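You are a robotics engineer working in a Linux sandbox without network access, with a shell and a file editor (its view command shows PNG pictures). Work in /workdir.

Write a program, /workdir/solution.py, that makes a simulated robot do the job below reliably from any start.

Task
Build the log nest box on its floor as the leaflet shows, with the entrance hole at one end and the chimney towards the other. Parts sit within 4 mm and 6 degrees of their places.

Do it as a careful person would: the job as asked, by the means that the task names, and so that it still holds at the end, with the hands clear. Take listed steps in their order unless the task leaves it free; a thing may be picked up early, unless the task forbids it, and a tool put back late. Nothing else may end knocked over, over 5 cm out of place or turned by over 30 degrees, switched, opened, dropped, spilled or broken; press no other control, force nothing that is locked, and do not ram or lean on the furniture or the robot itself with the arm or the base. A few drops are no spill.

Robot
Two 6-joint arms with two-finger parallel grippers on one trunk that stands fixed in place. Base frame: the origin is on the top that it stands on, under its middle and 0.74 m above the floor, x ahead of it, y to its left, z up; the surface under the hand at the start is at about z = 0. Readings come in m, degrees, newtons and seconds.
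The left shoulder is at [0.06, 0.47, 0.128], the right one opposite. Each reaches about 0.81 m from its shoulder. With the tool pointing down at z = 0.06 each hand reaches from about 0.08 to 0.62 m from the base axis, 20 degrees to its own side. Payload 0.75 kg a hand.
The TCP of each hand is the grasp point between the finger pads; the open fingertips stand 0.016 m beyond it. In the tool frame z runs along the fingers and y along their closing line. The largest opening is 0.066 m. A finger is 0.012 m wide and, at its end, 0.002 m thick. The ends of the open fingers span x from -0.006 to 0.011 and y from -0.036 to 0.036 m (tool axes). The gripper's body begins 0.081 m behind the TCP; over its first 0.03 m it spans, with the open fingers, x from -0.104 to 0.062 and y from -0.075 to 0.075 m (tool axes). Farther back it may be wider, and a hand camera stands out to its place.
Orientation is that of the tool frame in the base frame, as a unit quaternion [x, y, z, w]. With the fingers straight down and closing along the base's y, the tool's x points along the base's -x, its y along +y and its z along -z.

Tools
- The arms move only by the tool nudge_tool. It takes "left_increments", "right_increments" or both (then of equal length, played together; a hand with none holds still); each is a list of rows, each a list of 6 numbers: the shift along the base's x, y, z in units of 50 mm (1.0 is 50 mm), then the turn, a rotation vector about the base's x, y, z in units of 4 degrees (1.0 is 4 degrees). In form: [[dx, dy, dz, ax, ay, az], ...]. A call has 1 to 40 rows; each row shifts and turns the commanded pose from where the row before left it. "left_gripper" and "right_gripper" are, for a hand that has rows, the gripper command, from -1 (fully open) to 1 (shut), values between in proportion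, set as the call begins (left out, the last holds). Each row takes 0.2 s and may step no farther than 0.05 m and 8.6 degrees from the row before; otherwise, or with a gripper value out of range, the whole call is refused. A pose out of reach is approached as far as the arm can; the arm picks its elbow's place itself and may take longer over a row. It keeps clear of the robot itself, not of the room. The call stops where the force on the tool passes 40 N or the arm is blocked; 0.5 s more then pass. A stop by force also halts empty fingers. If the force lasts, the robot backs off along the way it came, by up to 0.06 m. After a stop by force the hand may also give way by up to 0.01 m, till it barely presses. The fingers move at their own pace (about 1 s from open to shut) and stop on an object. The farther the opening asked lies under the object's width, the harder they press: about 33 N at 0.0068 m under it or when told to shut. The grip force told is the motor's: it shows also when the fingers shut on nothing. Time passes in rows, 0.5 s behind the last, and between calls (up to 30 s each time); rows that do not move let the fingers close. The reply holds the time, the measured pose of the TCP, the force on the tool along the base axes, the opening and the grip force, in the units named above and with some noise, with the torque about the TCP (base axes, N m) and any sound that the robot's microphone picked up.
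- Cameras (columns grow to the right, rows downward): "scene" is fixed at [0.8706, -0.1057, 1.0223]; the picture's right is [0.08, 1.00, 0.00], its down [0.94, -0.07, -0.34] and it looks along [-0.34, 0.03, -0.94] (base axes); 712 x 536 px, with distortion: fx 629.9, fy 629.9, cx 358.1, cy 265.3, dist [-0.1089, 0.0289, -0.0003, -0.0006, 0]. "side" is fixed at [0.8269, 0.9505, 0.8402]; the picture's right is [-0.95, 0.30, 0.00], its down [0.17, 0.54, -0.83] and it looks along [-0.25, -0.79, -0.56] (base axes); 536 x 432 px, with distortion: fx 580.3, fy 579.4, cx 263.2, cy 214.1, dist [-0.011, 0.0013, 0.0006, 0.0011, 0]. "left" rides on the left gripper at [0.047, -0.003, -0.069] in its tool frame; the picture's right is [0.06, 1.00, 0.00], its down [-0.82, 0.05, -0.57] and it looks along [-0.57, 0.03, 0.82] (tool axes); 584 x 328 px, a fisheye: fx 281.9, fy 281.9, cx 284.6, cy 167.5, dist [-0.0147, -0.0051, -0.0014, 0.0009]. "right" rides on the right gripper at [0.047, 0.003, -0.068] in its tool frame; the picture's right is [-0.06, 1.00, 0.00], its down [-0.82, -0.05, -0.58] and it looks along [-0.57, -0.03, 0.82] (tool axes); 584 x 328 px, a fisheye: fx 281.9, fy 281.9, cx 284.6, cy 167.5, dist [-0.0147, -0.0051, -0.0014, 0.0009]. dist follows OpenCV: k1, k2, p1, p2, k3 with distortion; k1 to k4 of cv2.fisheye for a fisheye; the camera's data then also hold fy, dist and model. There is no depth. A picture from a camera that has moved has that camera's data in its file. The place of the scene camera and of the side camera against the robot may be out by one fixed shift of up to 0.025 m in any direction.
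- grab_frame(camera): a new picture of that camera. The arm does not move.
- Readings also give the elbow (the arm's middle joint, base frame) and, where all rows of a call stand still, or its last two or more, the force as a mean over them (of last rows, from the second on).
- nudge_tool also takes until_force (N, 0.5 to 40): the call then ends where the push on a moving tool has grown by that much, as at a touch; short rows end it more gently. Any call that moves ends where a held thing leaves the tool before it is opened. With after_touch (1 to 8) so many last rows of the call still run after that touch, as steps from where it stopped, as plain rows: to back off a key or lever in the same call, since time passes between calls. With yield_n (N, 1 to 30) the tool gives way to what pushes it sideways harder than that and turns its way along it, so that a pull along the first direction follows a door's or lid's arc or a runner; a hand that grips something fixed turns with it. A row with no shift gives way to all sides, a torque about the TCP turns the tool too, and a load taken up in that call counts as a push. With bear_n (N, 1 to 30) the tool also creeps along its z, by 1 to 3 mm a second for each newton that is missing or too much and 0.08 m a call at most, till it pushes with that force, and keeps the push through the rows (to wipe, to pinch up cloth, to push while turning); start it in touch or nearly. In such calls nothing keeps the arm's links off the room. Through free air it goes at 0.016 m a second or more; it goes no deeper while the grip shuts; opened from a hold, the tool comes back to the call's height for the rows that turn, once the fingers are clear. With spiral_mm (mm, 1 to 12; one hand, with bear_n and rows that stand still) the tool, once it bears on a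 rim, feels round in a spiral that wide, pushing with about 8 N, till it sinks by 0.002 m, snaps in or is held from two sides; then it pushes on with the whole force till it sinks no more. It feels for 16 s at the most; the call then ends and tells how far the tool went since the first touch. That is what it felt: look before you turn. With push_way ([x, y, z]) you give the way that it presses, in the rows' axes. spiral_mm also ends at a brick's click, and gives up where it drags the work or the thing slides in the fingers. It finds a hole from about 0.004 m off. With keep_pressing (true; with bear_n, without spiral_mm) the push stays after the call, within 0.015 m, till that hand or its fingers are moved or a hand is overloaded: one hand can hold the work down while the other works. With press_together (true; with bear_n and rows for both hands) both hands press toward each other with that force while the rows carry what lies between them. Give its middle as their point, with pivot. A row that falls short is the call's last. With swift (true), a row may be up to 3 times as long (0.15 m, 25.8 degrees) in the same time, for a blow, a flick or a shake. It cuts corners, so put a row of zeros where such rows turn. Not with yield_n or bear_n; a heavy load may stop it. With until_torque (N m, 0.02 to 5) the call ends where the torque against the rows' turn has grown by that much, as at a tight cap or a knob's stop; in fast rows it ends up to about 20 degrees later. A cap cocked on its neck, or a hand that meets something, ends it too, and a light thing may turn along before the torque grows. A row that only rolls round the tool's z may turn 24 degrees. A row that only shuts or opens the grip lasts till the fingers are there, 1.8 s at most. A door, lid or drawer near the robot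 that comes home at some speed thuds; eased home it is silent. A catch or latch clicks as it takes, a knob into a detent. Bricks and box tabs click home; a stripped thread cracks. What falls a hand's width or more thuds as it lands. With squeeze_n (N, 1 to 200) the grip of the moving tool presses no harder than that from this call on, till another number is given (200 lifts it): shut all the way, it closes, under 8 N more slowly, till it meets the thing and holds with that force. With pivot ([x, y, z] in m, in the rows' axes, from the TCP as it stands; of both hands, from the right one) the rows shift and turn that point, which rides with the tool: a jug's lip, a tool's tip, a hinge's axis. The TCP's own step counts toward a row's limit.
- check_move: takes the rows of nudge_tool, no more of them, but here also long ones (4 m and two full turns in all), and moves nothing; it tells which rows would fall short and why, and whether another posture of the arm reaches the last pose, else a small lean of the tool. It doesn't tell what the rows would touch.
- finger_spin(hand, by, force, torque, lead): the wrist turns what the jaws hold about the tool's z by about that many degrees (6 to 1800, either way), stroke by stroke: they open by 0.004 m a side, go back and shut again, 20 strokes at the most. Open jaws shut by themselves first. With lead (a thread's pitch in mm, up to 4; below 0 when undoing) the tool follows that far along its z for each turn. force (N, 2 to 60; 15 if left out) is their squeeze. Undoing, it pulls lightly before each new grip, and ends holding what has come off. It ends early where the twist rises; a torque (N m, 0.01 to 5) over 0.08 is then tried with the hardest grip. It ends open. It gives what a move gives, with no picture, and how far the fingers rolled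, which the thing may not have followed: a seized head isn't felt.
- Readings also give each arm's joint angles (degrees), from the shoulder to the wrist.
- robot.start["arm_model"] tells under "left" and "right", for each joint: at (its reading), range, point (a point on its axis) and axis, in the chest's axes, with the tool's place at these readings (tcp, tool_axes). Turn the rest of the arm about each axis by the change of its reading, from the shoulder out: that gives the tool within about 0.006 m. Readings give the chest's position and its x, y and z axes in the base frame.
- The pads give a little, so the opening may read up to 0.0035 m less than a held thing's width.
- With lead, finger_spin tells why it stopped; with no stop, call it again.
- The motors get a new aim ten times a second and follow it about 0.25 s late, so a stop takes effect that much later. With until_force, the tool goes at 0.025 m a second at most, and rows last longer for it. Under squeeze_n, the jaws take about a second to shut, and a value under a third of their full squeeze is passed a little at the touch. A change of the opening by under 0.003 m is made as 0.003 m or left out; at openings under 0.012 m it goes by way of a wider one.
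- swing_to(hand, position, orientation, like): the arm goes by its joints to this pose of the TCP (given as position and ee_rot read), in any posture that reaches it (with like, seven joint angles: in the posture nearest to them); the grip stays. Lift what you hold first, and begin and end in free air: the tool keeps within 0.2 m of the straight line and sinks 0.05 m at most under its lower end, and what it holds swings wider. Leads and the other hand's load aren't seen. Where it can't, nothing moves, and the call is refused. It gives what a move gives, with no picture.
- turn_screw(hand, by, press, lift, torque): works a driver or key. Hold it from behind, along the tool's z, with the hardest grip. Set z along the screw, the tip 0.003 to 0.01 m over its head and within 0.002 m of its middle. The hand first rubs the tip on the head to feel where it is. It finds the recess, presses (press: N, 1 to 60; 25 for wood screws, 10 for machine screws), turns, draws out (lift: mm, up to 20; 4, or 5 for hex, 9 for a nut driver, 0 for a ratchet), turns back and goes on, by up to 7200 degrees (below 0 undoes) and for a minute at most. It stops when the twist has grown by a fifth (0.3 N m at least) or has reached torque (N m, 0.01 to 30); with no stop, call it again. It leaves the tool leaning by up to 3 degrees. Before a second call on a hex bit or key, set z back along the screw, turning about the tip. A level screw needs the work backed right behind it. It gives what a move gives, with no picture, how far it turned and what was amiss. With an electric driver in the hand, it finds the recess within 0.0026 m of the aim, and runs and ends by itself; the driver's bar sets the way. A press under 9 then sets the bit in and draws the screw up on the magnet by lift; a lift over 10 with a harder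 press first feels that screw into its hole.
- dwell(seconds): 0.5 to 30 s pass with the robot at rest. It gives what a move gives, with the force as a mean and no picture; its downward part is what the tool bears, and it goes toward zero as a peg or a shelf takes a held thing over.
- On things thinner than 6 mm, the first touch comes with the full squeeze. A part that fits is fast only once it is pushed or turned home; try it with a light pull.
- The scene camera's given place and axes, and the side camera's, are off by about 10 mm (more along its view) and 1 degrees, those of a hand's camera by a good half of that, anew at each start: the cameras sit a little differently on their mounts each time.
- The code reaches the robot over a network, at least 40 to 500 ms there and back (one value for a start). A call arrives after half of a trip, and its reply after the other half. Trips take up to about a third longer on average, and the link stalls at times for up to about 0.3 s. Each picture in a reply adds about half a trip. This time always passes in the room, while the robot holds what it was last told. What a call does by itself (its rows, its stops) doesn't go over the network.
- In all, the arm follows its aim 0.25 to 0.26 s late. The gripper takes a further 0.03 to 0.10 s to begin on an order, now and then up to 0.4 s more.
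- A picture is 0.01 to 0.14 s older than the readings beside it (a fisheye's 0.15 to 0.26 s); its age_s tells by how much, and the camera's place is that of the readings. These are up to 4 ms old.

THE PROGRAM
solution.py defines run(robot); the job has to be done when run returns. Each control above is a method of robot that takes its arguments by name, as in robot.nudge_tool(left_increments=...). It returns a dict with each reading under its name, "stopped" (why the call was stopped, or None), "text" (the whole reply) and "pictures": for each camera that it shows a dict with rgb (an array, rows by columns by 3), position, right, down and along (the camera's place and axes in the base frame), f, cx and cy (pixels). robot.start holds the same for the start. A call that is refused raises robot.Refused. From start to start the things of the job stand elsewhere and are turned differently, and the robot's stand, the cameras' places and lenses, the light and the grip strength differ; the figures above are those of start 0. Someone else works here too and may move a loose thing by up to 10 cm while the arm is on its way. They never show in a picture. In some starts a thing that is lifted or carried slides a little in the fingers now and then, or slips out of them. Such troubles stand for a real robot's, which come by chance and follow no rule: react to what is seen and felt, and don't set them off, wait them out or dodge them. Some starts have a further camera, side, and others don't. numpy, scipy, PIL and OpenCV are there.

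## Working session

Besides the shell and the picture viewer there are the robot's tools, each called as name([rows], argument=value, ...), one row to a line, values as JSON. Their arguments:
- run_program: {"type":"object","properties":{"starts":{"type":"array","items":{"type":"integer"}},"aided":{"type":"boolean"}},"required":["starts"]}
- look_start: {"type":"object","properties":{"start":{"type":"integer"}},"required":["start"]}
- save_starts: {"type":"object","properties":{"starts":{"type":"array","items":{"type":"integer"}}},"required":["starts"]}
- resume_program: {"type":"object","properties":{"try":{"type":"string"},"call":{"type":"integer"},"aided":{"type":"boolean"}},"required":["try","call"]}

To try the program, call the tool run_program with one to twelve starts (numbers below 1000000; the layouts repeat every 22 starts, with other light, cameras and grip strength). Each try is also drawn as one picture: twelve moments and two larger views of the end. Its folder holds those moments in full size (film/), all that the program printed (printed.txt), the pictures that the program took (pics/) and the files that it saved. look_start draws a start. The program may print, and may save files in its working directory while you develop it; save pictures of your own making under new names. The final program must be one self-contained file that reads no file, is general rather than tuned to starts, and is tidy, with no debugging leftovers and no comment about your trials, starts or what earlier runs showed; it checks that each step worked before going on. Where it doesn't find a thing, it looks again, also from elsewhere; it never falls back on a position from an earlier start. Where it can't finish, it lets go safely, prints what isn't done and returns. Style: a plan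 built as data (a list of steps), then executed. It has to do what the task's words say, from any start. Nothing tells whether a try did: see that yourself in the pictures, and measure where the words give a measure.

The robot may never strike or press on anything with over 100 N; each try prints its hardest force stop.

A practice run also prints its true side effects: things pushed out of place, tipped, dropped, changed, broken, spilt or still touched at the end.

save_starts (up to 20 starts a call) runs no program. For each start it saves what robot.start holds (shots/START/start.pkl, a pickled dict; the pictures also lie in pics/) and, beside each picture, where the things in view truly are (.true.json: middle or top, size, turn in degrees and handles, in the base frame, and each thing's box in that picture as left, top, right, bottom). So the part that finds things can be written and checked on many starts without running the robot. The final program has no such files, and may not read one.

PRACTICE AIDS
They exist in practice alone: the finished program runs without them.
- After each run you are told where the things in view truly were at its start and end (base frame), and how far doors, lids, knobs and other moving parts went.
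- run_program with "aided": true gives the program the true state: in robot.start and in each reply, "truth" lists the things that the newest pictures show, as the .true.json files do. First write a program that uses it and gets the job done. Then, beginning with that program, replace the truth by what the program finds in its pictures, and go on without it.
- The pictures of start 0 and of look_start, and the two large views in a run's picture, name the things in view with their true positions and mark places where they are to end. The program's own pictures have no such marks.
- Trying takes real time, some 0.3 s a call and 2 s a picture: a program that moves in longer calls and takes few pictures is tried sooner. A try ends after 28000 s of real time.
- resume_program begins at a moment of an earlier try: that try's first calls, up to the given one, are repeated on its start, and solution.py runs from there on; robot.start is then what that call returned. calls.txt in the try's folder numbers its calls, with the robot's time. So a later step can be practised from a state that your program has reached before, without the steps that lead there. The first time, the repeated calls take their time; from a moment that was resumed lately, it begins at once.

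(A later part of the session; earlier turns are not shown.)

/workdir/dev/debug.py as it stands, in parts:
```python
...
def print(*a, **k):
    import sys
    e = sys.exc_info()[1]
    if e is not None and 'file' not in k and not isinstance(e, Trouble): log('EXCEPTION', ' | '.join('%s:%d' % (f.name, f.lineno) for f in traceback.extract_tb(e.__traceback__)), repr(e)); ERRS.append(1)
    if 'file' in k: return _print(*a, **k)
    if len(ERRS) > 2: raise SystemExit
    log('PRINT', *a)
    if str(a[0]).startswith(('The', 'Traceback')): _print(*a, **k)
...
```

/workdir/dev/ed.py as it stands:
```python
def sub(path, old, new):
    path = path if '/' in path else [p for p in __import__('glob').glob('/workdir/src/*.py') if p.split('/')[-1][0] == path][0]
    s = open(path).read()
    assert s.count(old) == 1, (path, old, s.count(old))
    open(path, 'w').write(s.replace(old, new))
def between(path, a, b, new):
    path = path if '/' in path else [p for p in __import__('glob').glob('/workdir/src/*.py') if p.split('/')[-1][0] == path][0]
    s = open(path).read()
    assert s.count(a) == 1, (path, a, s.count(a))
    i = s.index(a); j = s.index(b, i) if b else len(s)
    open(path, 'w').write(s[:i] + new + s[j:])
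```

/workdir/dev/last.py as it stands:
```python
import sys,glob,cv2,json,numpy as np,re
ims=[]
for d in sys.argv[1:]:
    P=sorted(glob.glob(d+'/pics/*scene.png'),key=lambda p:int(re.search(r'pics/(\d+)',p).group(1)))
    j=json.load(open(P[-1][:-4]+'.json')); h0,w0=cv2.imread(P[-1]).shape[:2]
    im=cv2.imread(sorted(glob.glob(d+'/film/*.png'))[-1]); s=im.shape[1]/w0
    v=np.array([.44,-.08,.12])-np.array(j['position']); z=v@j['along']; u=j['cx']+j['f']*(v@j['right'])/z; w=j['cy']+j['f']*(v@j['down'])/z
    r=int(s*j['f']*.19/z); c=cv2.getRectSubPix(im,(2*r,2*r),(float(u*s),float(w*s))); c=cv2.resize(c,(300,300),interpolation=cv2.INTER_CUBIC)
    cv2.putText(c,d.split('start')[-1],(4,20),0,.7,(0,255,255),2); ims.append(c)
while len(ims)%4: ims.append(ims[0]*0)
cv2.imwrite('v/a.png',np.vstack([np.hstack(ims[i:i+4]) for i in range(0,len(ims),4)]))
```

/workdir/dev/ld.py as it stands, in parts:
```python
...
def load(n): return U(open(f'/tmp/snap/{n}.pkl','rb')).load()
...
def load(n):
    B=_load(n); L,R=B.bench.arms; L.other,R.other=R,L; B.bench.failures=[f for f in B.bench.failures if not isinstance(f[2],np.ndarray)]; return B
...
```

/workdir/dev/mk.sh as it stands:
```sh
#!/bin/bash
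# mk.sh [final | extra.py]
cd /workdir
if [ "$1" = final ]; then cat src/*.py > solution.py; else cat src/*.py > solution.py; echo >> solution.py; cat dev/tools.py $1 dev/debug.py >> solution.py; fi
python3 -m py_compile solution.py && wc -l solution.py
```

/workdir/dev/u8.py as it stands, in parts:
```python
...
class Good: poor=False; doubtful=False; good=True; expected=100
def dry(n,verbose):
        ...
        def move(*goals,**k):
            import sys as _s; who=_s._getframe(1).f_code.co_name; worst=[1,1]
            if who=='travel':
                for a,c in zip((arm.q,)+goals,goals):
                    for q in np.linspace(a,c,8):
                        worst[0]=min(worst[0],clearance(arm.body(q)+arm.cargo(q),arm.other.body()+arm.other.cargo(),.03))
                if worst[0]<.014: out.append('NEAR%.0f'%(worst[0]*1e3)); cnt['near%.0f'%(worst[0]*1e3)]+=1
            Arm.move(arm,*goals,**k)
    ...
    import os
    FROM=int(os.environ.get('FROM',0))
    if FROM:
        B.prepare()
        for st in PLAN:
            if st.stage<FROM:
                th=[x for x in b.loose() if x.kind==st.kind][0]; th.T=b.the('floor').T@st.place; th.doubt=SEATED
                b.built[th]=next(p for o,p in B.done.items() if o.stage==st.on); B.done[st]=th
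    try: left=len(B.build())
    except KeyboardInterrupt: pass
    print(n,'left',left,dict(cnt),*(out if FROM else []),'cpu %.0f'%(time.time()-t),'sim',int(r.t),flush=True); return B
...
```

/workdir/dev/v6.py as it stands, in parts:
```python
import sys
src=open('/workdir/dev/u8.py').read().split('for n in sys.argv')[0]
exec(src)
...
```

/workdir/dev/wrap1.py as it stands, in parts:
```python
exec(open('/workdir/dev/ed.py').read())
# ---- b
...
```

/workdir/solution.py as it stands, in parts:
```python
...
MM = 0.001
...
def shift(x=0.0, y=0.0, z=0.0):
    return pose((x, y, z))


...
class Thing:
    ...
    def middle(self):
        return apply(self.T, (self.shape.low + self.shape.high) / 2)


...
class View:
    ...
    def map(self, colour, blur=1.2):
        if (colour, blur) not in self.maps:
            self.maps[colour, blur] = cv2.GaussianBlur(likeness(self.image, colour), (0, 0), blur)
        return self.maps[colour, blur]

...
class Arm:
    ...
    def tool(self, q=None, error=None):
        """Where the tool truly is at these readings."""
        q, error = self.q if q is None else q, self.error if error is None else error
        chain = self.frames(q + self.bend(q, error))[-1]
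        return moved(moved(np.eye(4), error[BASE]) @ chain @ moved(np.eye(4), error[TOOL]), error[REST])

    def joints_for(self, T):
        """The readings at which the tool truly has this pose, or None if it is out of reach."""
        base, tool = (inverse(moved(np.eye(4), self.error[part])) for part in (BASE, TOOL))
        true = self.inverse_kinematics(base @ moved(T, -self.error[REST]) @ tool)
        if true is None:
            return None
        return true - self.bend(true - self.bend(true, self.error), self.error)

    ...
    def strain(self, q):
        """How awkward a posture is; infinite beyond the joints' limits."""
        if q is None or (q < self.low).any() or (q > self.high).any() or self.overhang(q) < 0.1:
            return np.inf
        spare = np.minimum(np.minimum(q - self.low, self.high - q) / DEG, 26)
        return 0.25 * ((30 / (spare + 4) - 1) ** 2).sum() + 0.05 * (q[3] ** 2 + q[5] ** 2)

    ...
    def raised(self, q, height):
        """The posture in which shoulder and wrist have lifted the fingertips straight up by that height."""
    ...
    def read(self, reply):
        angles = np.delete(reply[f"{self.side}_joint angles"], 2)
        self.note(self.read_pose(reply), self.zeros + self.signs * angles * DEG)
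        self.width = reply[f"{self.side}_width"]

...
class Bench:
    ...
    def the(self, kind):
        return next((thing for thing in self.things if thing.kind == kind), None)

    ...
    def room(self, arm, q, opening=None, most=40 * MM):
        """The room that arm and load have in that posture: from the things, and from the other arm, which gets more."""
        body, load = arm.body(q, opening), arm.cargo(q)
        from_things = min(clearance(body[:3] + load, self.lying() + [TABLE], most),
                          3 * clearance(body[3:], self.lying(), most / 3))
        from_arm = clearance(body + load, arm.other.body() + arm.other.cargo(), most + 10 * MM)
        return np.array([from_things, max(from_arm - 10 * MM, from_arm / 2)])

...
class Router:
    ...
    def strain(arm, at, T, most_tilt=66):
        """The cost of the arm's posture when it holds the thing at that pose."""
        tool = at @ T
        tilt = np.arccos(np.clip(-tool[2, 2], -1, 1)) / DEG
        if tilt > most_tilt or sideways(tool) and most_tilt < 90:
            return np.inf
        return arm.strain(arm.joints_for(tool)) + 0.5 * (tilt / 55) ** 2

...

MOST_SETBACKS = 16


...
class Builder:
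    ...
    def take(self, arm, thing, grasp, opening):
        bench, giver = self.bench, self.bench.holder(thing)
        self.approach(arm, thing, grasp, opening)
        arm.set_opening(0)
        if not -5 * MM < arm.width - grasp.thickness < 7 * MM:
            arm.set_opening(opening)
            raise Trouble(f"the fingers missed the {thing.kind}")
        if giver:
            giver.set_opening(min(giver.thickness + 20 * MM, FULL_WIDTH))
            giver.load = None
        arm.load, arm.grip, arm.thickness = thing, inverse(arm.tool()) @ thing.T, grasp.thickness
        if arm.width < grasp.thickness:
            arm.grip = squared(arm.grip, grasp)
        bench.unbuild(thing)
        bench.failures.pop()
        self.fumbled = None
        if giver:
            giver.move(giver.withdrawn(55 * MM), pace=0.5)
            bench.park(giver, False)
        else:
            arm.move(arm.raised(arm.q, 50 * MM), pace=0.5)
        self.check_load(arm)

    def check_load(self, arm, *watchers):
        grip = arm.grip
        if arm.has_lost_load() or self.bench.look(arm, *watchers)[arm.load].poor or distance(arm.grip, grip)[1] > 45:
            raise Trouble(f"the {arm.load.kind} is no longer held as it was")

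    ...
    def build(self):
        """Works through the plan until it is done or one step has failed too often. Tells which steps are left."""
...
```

View /workdir/v/a.png

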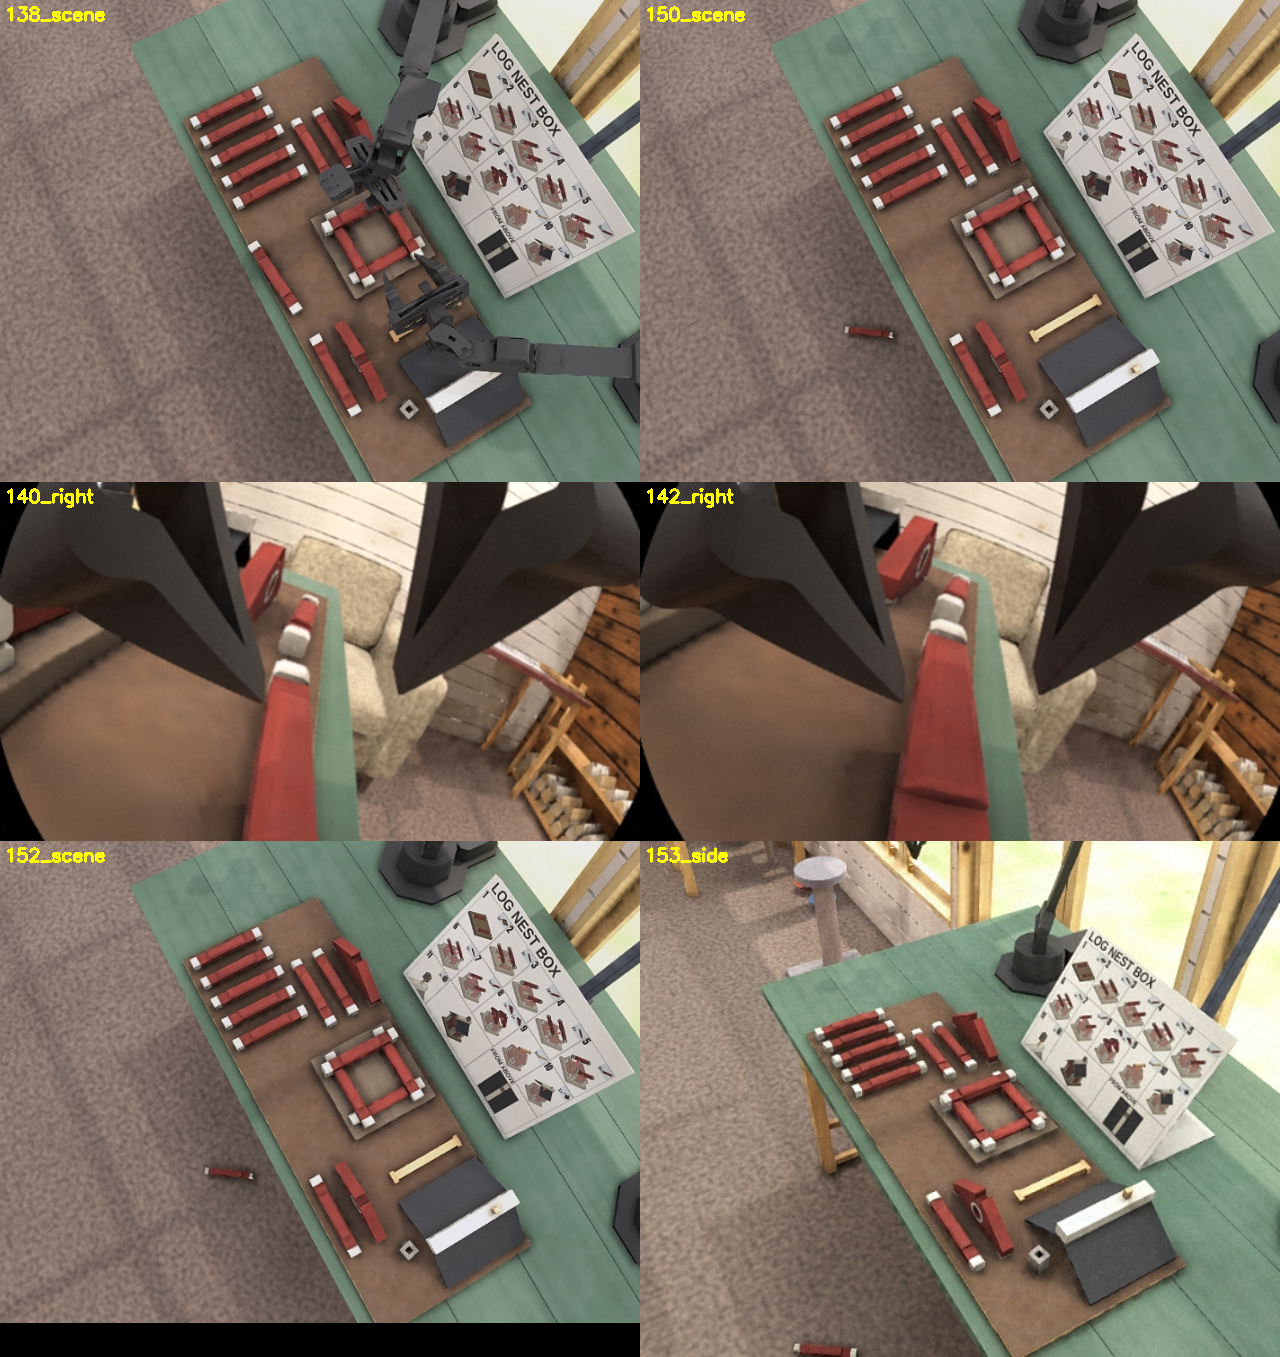

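```bash
cd /workdir; python3 - <<'EOF'
exec(open('/workdir/dev/ed.py').read())
sub('h','''        else:
            arm.move(arm.raised(arm.q, 50 * MM), pace=0.5)
        self.check_load(arm)
''','''        else:
            self.lift_off(arm)
        self.check_load(arm)

    def lift_off(self, arm):
        """Lifts a load that has just been gripped, and draws it in from the table's far edge where there is room."""
        bench, (low, high) = self.bench, (arm.raised(arm.q, height * MM) for height in (12, 50))
        beyond = arm.load.middle[0] - bench.the("board").middle[0] - WELL_INSIDE
        for inward in np.arange(beyond, 10 * MM, -10 * MM):
            q = arm.joints_for(shift(-inward) @ arm.tool(high))
            if arm.strain(q) < np.inf and all(bench.room(arm, each).min() > 8 * MM for each in np.linspace(low, q, 8)):
                return arm.move(low, q, pace=0.5)
        return arm.move(high, pace=0.5)
''')
sub('h','''MOST_SETBACKS = 16
''','''# How far beyond the board's middle a part may be carried and still be well clear of the table's edge.
WELL_INSIDE = 85 * MM

MOST_SETBACKS = 16
''')
EOF
cat > dev/p5.py <<'EOF'
src=open('/workdir/dev/u8.py').read().replace("    try: left=len(B.build())","""    lo=B.lift_off
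    def lift(arm):
        a=arm.load.middle*1e3; lo(arm); d=arm.load.middle*1e3-a
        if a[0]>590: print('   LIFT',arm.side,arm.load.kind,a.round(),d.round(),'board %.0f'%(b.the('board').middle[0]*1e3),'room',bench_room(arm))
    bench_room=lambda arm:(b.room(arm,arm.q)*1e3).round()
    B.lift_off=lift
    try: left=len(B.build())""")
exec(src)
EOF
export OMP_NUM_THREADS=1; bash dev/mk.sh final; awk 'length>120' solution.py; ls shots | tr '\n' ' '; (timeout 500 python3 dev/p5.py 18 7 2>&1 | grep -E "LIFT|left |Error|Stage" > /tmp/o1) & timeout 500 python3 dev/p5.py 15 0 2>&1 | grep -E "LIFT|left |Error|Stage"; wait; cat /tmp/o1
```

```text
2410 solution.py
0 1 10 11 12 13 14 15 156 16 165 168 17 177 178 18 184 187 19 2 20 200 201 202 203 204 205 206 207 208 209 21 210 211 212 22 23 24 25 26 27 28 29 3 30 31 32 33 34 35 36 37 38 39 4 5 6 7 8 9    LIFT right log [640. -70.  24.] [-52.  -0.  51.] board 501 room [24. 40.]
   LIFT left log [662. 127.  24.] [-33.  -1.  51.] board 501 room [11. 40.]
15 left 0 {'pick': 17, 'hand': 2, 'near14': 1} cpu 55 sim 455
   LIFT right log [640. -70.  24.] [-55.  -0.  50.] board 500 room [25. 40.]
   LIFT left log [640. 130.  24.] [-45.   0.  50.] board 500 room [18. 40.]
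0 left 0 {'pick': 18, 'hand': 4, 'near14': 1} cpu 71 sim 574
   LIFT right log [653. -93.  24.] [-66.   0.  51.] board 501 room [28. 40.]
   LIFT left log [640. 130.  24.] [-54.   0.  50.] board 501 room [20. 40.]
18 left 0 {'pick': 18, 'hand': 2} cpu 58 sim 504
   LIFT right log [659. -99.  24.] [-72.  -0.  51.] board 500 room [24. 40.]
   LIFT left log [640. 130.  24.] [-55.   0.  50.] board 500 room [31. 40.]
   LIFT left chimney [628. 264.  30.] [-43.  -0.  50.] board 500 room [40. 40.]
7 left 0 {'pick': 18, 'hand': 2} cpu 57 sim 483
```

```bash
cd /workdir; md5sum solution.py dev/solution_final_040.py; ls runs | tail -3; wc -l solution.py
```

```text
f87a5b709bf4876778b78c3b3fff7034  solution.py
ab1d632a2cd8b274dcd48f79299b6dcf  dev/solution_final_040.py
040_start239
040_start240
040_start241
2410 solution.py
```

```bash
cd /workdir; for d in runs/040_* runs/039_* runs/038_*; do a=$(find $d -type f -printf '%TT %Td\n' | sort -k2,2 -k1,1 | head -1); b=$(find $d -type f -printf '%TT %Td\n' | sort -k2,2 -k1,1 | tail -1); echo "$d $a -> $b $(wc -l < $d/calls.txt)"; done; diff dev/solution_final_040.py solution.py; nproc
```

```text
runs/040_start231 00:00:00.0000000000 01 -> 05:11:53.6993955740 02 587
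runs/040_start232 00:00:00.0000000000 01 -> 05:16:21.4274053600 02 654
runs/040_start233 00:00:00.0000000000 01 -> 05:22:55.6194197670 02 656
runs/040_start234 00:00:00.0000000000 01 -> 05:14:32.0754013630 02 637
runs/040_start235 00:00:00.0000000000 01 -> 05:18:06.7794092100 02 652
runs/040_start236 00:00:00.0000000000 01 -> 05:13:28.7839269260 02 585
runs/040_start237 00:00:00.0000000000 01 -> 05:16:32.6954057710 02 673
runs/040_start238 00:00:00.0000000000 01 -> 06:03:00.9955076820 02 1178
runs/040_start239 00:00:00.0000000000 01 -> 05:12:46.1313974910 02 621
runs/040_start240 00:00:00.0000000000 01 -> 05:14:45.0114018360 02 647
runs/040_start241 00:00:00.0000000000 01 -> 05:14:40.6874016780 02 614
runs/039_start220 00:00:00.0000000000 01 -> 04:02:13.9432428080 02 765
runs/038_start220 00:00:00.0000000000 01 -> 03:21:25.8631533320 02 1143
runs/038_start221 00:00:00.0000000000 01 -> 02:54:05.9030933930 02 608
runs/038_start222 00:00:00.0000000000 01 -> 02:58:04.5445028790 02 590
runs/038_start223 00:00:00.0000000000 01 -> 02:58:29.9031030420 02 617
runs/038_start224 00:00:00.0000000000 01 -> 03:02:37.4151120880 02 715
runs/038_start225 00:00:00.0000000000 01 -> 02:57:40.5471012380 02 640
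runs/038_start226 00:00:00.0000000000 01 -> 02:56:55.7950996020 02 668
runs/038_start227 00:00:00.0000000000 01 -> 03:04:42.6431166650 02 799
runs/038_start228 00:00:00.0000000000 01 -> 02:59:39.8116952910 02 626
runs/038_start229 00:00:00.0000000000 01 -> 02:58:45.2471036030 02 667
runs/038_start230 00:00:00.0000000000 01 -> 02:56:21.3710983440 02 654
1950a1951,1953
> # How far beyond the board's middle a part may be carried and still be well clear of the table's edge.
> WELL_INSIDE = 85 * MM
> 
2128c2131
<             arm.move(arm.raised(arm.q, 50 * MM), pace=0.5)
---
>             self.lift_off(arm)
2129a2133,2142
> 
>     def lift_off(self, arm):
>         """Lifts a load that has just been gripped, and draws it in from the table's far edge where there is room."""
>         bench, (low, high) = self.bench, (arm.raised(arm.q, height * MM) for height in (12, 50))
>         beyond = arm.load.middle[0] - bench.the("board").middle[0] - WELL_INSIDE
>         for inward in np.arange(beyond, 10 * MM, -10 * MM):
>             q = arm.joints_for(shift(-inward) @ arm.tool(high))
>             if arm.strain(q) < np.inf and all(bench.room(arm, each).min() > 8 * MM for each in np.linspace(low, q, 8)):
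>                 return arm.move(low, q, pace=0.5)
>         return arm.move(high, pace=0.5)
2
```

```bash
cd /workdir; ls -la --time-style=full-iso runs/040_start231 runs/040_start238 | head -40; ls -la --time-style=full-iso dev/solution_final_040.py solution.py; ls -ld --time-style=full-iso runs/040_* runs/039_*; stat -c '%w %n' runs/040_* runs/039_* runs/038_start220
```

```text
runs/040_start231:
total 1544
drwxr-xr-x   4 agent agent    4096 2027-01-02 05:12:31.223396946 +0000 .
drwxr-xr-x 211 agent agent   12288 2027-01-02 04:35:27.235315661 +0000 ..
-rw-r--r--   1 agent agent   13364 1970-01-01 00:00:00.000000000 +0000 calls.txt
drwxr-xr-x   2 agent agent    4096 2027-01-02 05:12:28.947396863 +0000 film
-rw-r--r--   1 agent agent 1381333 1970-01-01 00:00:00.000000000 +0000 film.png
drwxr-xr-x   2 agent agent   24576 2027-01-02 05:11:42.621952454 +0000 pics
-rw-r--r--   1 agent agent     112 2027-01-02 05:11:53.699395574 +0000 printed.txt
-rw-r--r--   1 agent agent  124059 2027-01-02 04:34:38.818636633 +0000 solution.py

runs/040_start238:
total 1624
drwxr-xr-x   4 agent agent    4096 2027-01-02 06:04:39.131511268 +0000 .
drwxr-xr-x 211 agent agent   12288 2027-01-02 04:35:27.235315661 +0000 ..
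-rw-r--r--   1 agent agent   27834 1970-01-01 00:00:00.000000000 +0000 calls.txt
drwxr-xr-x   2 agent agent    4096 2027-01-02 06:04:39.027511265 +0000 film
-rw-r--r--   1 agent agent 1430998 1970-01-01 00:00:00.000000000 +0000 film.png
drwxr-xr-x   2 agent agent   45056 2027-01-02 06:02:47.062715789 +0000 pics
-rw-r--r--   1 agent agent     439 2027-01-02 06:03:00.995507682 +0000 printed.txt
-rw-r--r--   1 agent agent  124059 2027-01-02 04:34:38.823075603 +0000 solution.py
-rw-r--r-- 1 agent agent 124059 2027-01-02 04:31:42.633800145 +0000 dev/solution_final_040.py
-rw-r--r-- 1 agent agent 124817 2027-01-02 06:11:47.243526916 +0000 solution.py
drwxr-xr-x 5 agent agent 4096 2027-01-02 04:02:47.315244027 +0000 runs/039_start220
drwxr-xr-x 4 agent agent 4096 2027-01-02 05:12:31.223396946 +0000 runs/040_start231
drwxr-xr-x 4 agent agent 4096 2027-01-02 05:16:57.079406663 +0000 runs/040_start232
drwxr-xr-x 4 agent agent 4096 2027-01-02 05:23:37.935421314 +0000 runs/040_start233
drwxr-xr-x 4 agent agent 4096 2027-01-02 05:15:08.695402701 +0000 runs/040_start234
drwxr-xr-x 4 agent agent 4096 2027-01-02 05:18:48.003410717 +0000 runs/040_start235
drwxr-xr-x 4 agent agent 4096 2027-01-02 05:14:15.759400767 +0000 runs/040_start236
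drwxr-xr-x 4 agent agent 4096 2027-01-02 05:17:08.223407070 +0000 runs/040_start237
drwxr-xr-x 4 agent agent 4096 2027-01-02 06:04:39.131511268 +0000 runs/040_start238
drwxr-xr-x 4 agent agent 4096 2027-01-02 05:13:21.267398775 +0000 runs/040_start239
drwxr-xr-x 4 agent agent 4096 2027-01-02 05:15:31.187403523 +0000 runs/040_start240
drwxr-xr-x 4 agent agent 4096 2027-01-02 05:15:15.487402950 +0000 runs/040_start241
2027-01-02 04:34:38.811313891 +0000 runs/040_start231
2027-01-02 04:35:27.103315656 +0000 runs/040_start232
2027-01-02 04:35:04.487314829 +0000 runs/040_start233
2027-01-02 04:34:39.035313899 +0000 runs/040_start234
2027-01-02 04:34:38.875313893 +0000 runs/040_start235
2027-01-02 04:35:04.631314835 +0000 runs/040_start236
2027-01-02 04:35:27.235315661 +0000 runs/040_start237
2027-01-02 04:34:38.818636633 +0000 runs/040_start238
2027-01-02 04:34:59.923314663 +0000 runs/040_start239
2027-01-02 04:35:24.039315544 +0000 runs/040_start240
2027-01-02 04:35:04.115314816 +0000 runs/040_start241
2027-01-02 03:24:19.015159661 +0000 runs/039_start220
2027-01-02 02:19:41.031017924 +0000 runs/038_start220
```

```bash
cd /workdir; cp solution.py dev/solution_untested_lift.py; cp dev/solution_final_040.py solution.py
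md5sum solution.py runs/040_start*/solution.py | awk '{print $1}' | sort | uniq -c
python3 -c "
import ast,importlib.util
s=open('solution.py').read(); t=ast.parse(s)
print([ast.unparse(n) for n in ast.walk(t) if isinstance(n,(ast.Import,ast.ImportFrom))])
sp=importlib.util.spec_from_file_location('s','solution.py'); m=importlib.util.module_from_spec(sp); sp.loader.exec_module(m); print(m.run, max(map(len,s.splitlines())))
"
echo '--- file access / leftovers:'; grep -nE '\bopen\(|np\.load|pickle|imread|imwrite|truth|debug|TODO|[Tt]rial|start [0-9]' solution.py
echo '--- prints:'; grep -n 'print(' solution.py
for d in runs/040_*; do echo "== $d"; cat $d/printed.txt; done
```

```text
     12 ab1d632a2cd8b274dcd48f79299b6dcf
['import collections', 'import copy', 'import itertools', 'from dataclasses import dataclass, replace', 'import cv2', 'import numpy as np', 'from scipy.linalg import block_diag, eigh', 'from scipy.spatial import ConvexHull', 'from scipy.spatial.transform import Rotation']
<function run at 0x7f3cd4c48900> 120
--- file access / leftovers:
--- prints:
2367:                print(f"Stage {left[0].stage}: {trouble}.")
2385:                print(f"While clearing up: {trouble}.")
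2393:        print(f"Not done: the {step.kind} of stage {step.stage}.")
2397:        print(f"The nest box is built. No part is seen more than {worst / MM:.1f} mm beside its place.")
== runs/040_start231
Stage 2: the log is not where it was.
The nest box is built. No part is seen more than 1.8 mm beside its place.
== runs/040_start232
Stage 3: the log is not where it was.
The nest box is built. No part is seen more than 3.0 mm beside its place.
== runs/040_start233
Stage 5: the right arm was stopped: stopped in row 7 (right hand): the held thing left the tool; the commanded pose is now the measured one.
Stage 6: the log is not where it was.
The nest box is built. No part is seen more than 2.1 mm beside its place.
== runs/040_start234
The nest box is built. No part is seen more than 2.2 mm beside its place.
== runs/040_start235
Stage 6: the way to the log is no longer free.
The nest box is built. No part is seen more than 1.9 mm beside its place.
== runs/040_start236
Stage 2: the log is not where it was.
The nest box is built. No part is seen more than 2.1 mm beside its place.
== runs/040_start237
The nest box is built. No part is seen more than 1.8 mm beside its place.
== runs/040_start238
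Stage 3: the right arm was stopped: stopped in row 7 (right hand): the held thing left the tool; the commanded pose is now the measured one.
Stage 5: the log is not where it was.
Stage 7: the way to the log is no longer free.
Not done: the log of stage 7.
Not done: the entrance gable of stage 8.
Not done: the plain gable of stage 8.
Not done: the ridge pole of stage 9.
Not done: the roof of stage 10.
Not done: the chimney of stage 11.
== runs/040_start239
The nest box is built. No part is seen more than 1.9 mm beside its place.
== runs/040_start240
Stage 6: the right arm was stopped: stopped in row 5 (right hand): the held thing left the tool; the commanded pose is now the measured one.
The nest box is built. No part is seen more than 1.6 mm beside its place.
== runs/040_start241
The nest box is built. No part is seen more than 1.7 mm beside its place.
```

```bash
cd /workdir; export OMP_NUM_THREADS=1; python3 dev/last.py runs/040_*; tail -60 solution.py
```

```text
            if not arm.load and arm.width < 32 * MM:
                arm.set_opening(max(arm.width + 10 * MM, 25 * MM))
            if bench.room(arm, arm.q).min() < 20 * MM:
                arm.move(arm.raised(arm.q, 50 * MM) if arm.load else arm.withdrawn(55 * MM), pace=0.4)
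        for arm in bench.arms:
            if not arm.load:
                bench.park(arm, False)
        for arm in bench.arms:
            load = arm.load
            if load and (bench.look(arm)[load].poor or load is self.fumbled):
                self.put_down(arm)
                bench.distrust(load)
            self.fumbled = arm.load or self.fumbled

    def build(self):
        """Works through the plan until it is done or one step has failed too often. Tells which steps are left."""
        left, troubled = list(PLAN), False
        while left and self.tries[left[0]] < MOST_SETBACKS:
            step = None
            try:
                if troubled:
                    self.recover()
                if not self.done:
                    self.prepare()
                left, troubled = self.review(), False
                for step in left[:1]:
                    self.tries[step] += 1
                    self.carry_out(step)
            except Exception as trouble:
                print(f"Stage {left[0].stage}: {trouble}.")
                self.tries[left[0]] += step is None
                troubled = True
        return left

    def finish(self):
        """Lays down whatever is still held, and takes both hands clear of the work."""
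        for attempt in range(3):
            try:
                if attempt:
                    self.recover()
                for arm in self.bench.arms:
                    if arm.load:
                        self.put_down(arm)
                for arm in self.bench.arms:
                    self.bench.park(arm)
                return
            except Exception as trouble:
                print(f"While clearing up: {trouble}.")


def run(robot):
    builder = Builder(robot)
    left = builder.build()
    builder.finish()
    for step in left:
        print(f"Not done: the {step.kind} of stage {step.stage}.")
    if not left:
        in_sight = [step for step in PLAN if step.kind != "ridge pole"]
        worst = max(np.linalg.norm(builder.offset(step, builder.done[step])[0]) for step in in_sight)
        print(f"The nest box is built. No part is seen more than {worst / MM:.1f} mm beside its place.")
```

View /workdir/v/a.png

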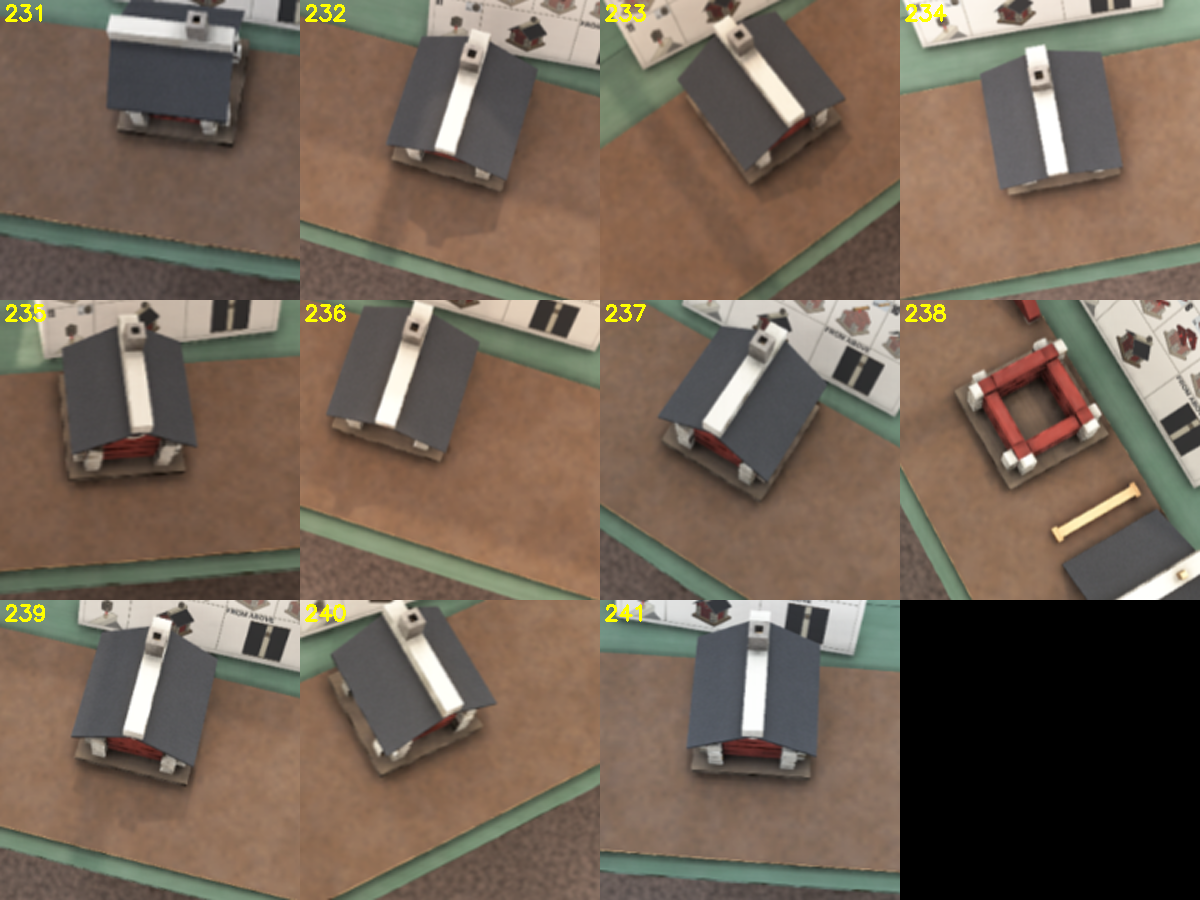

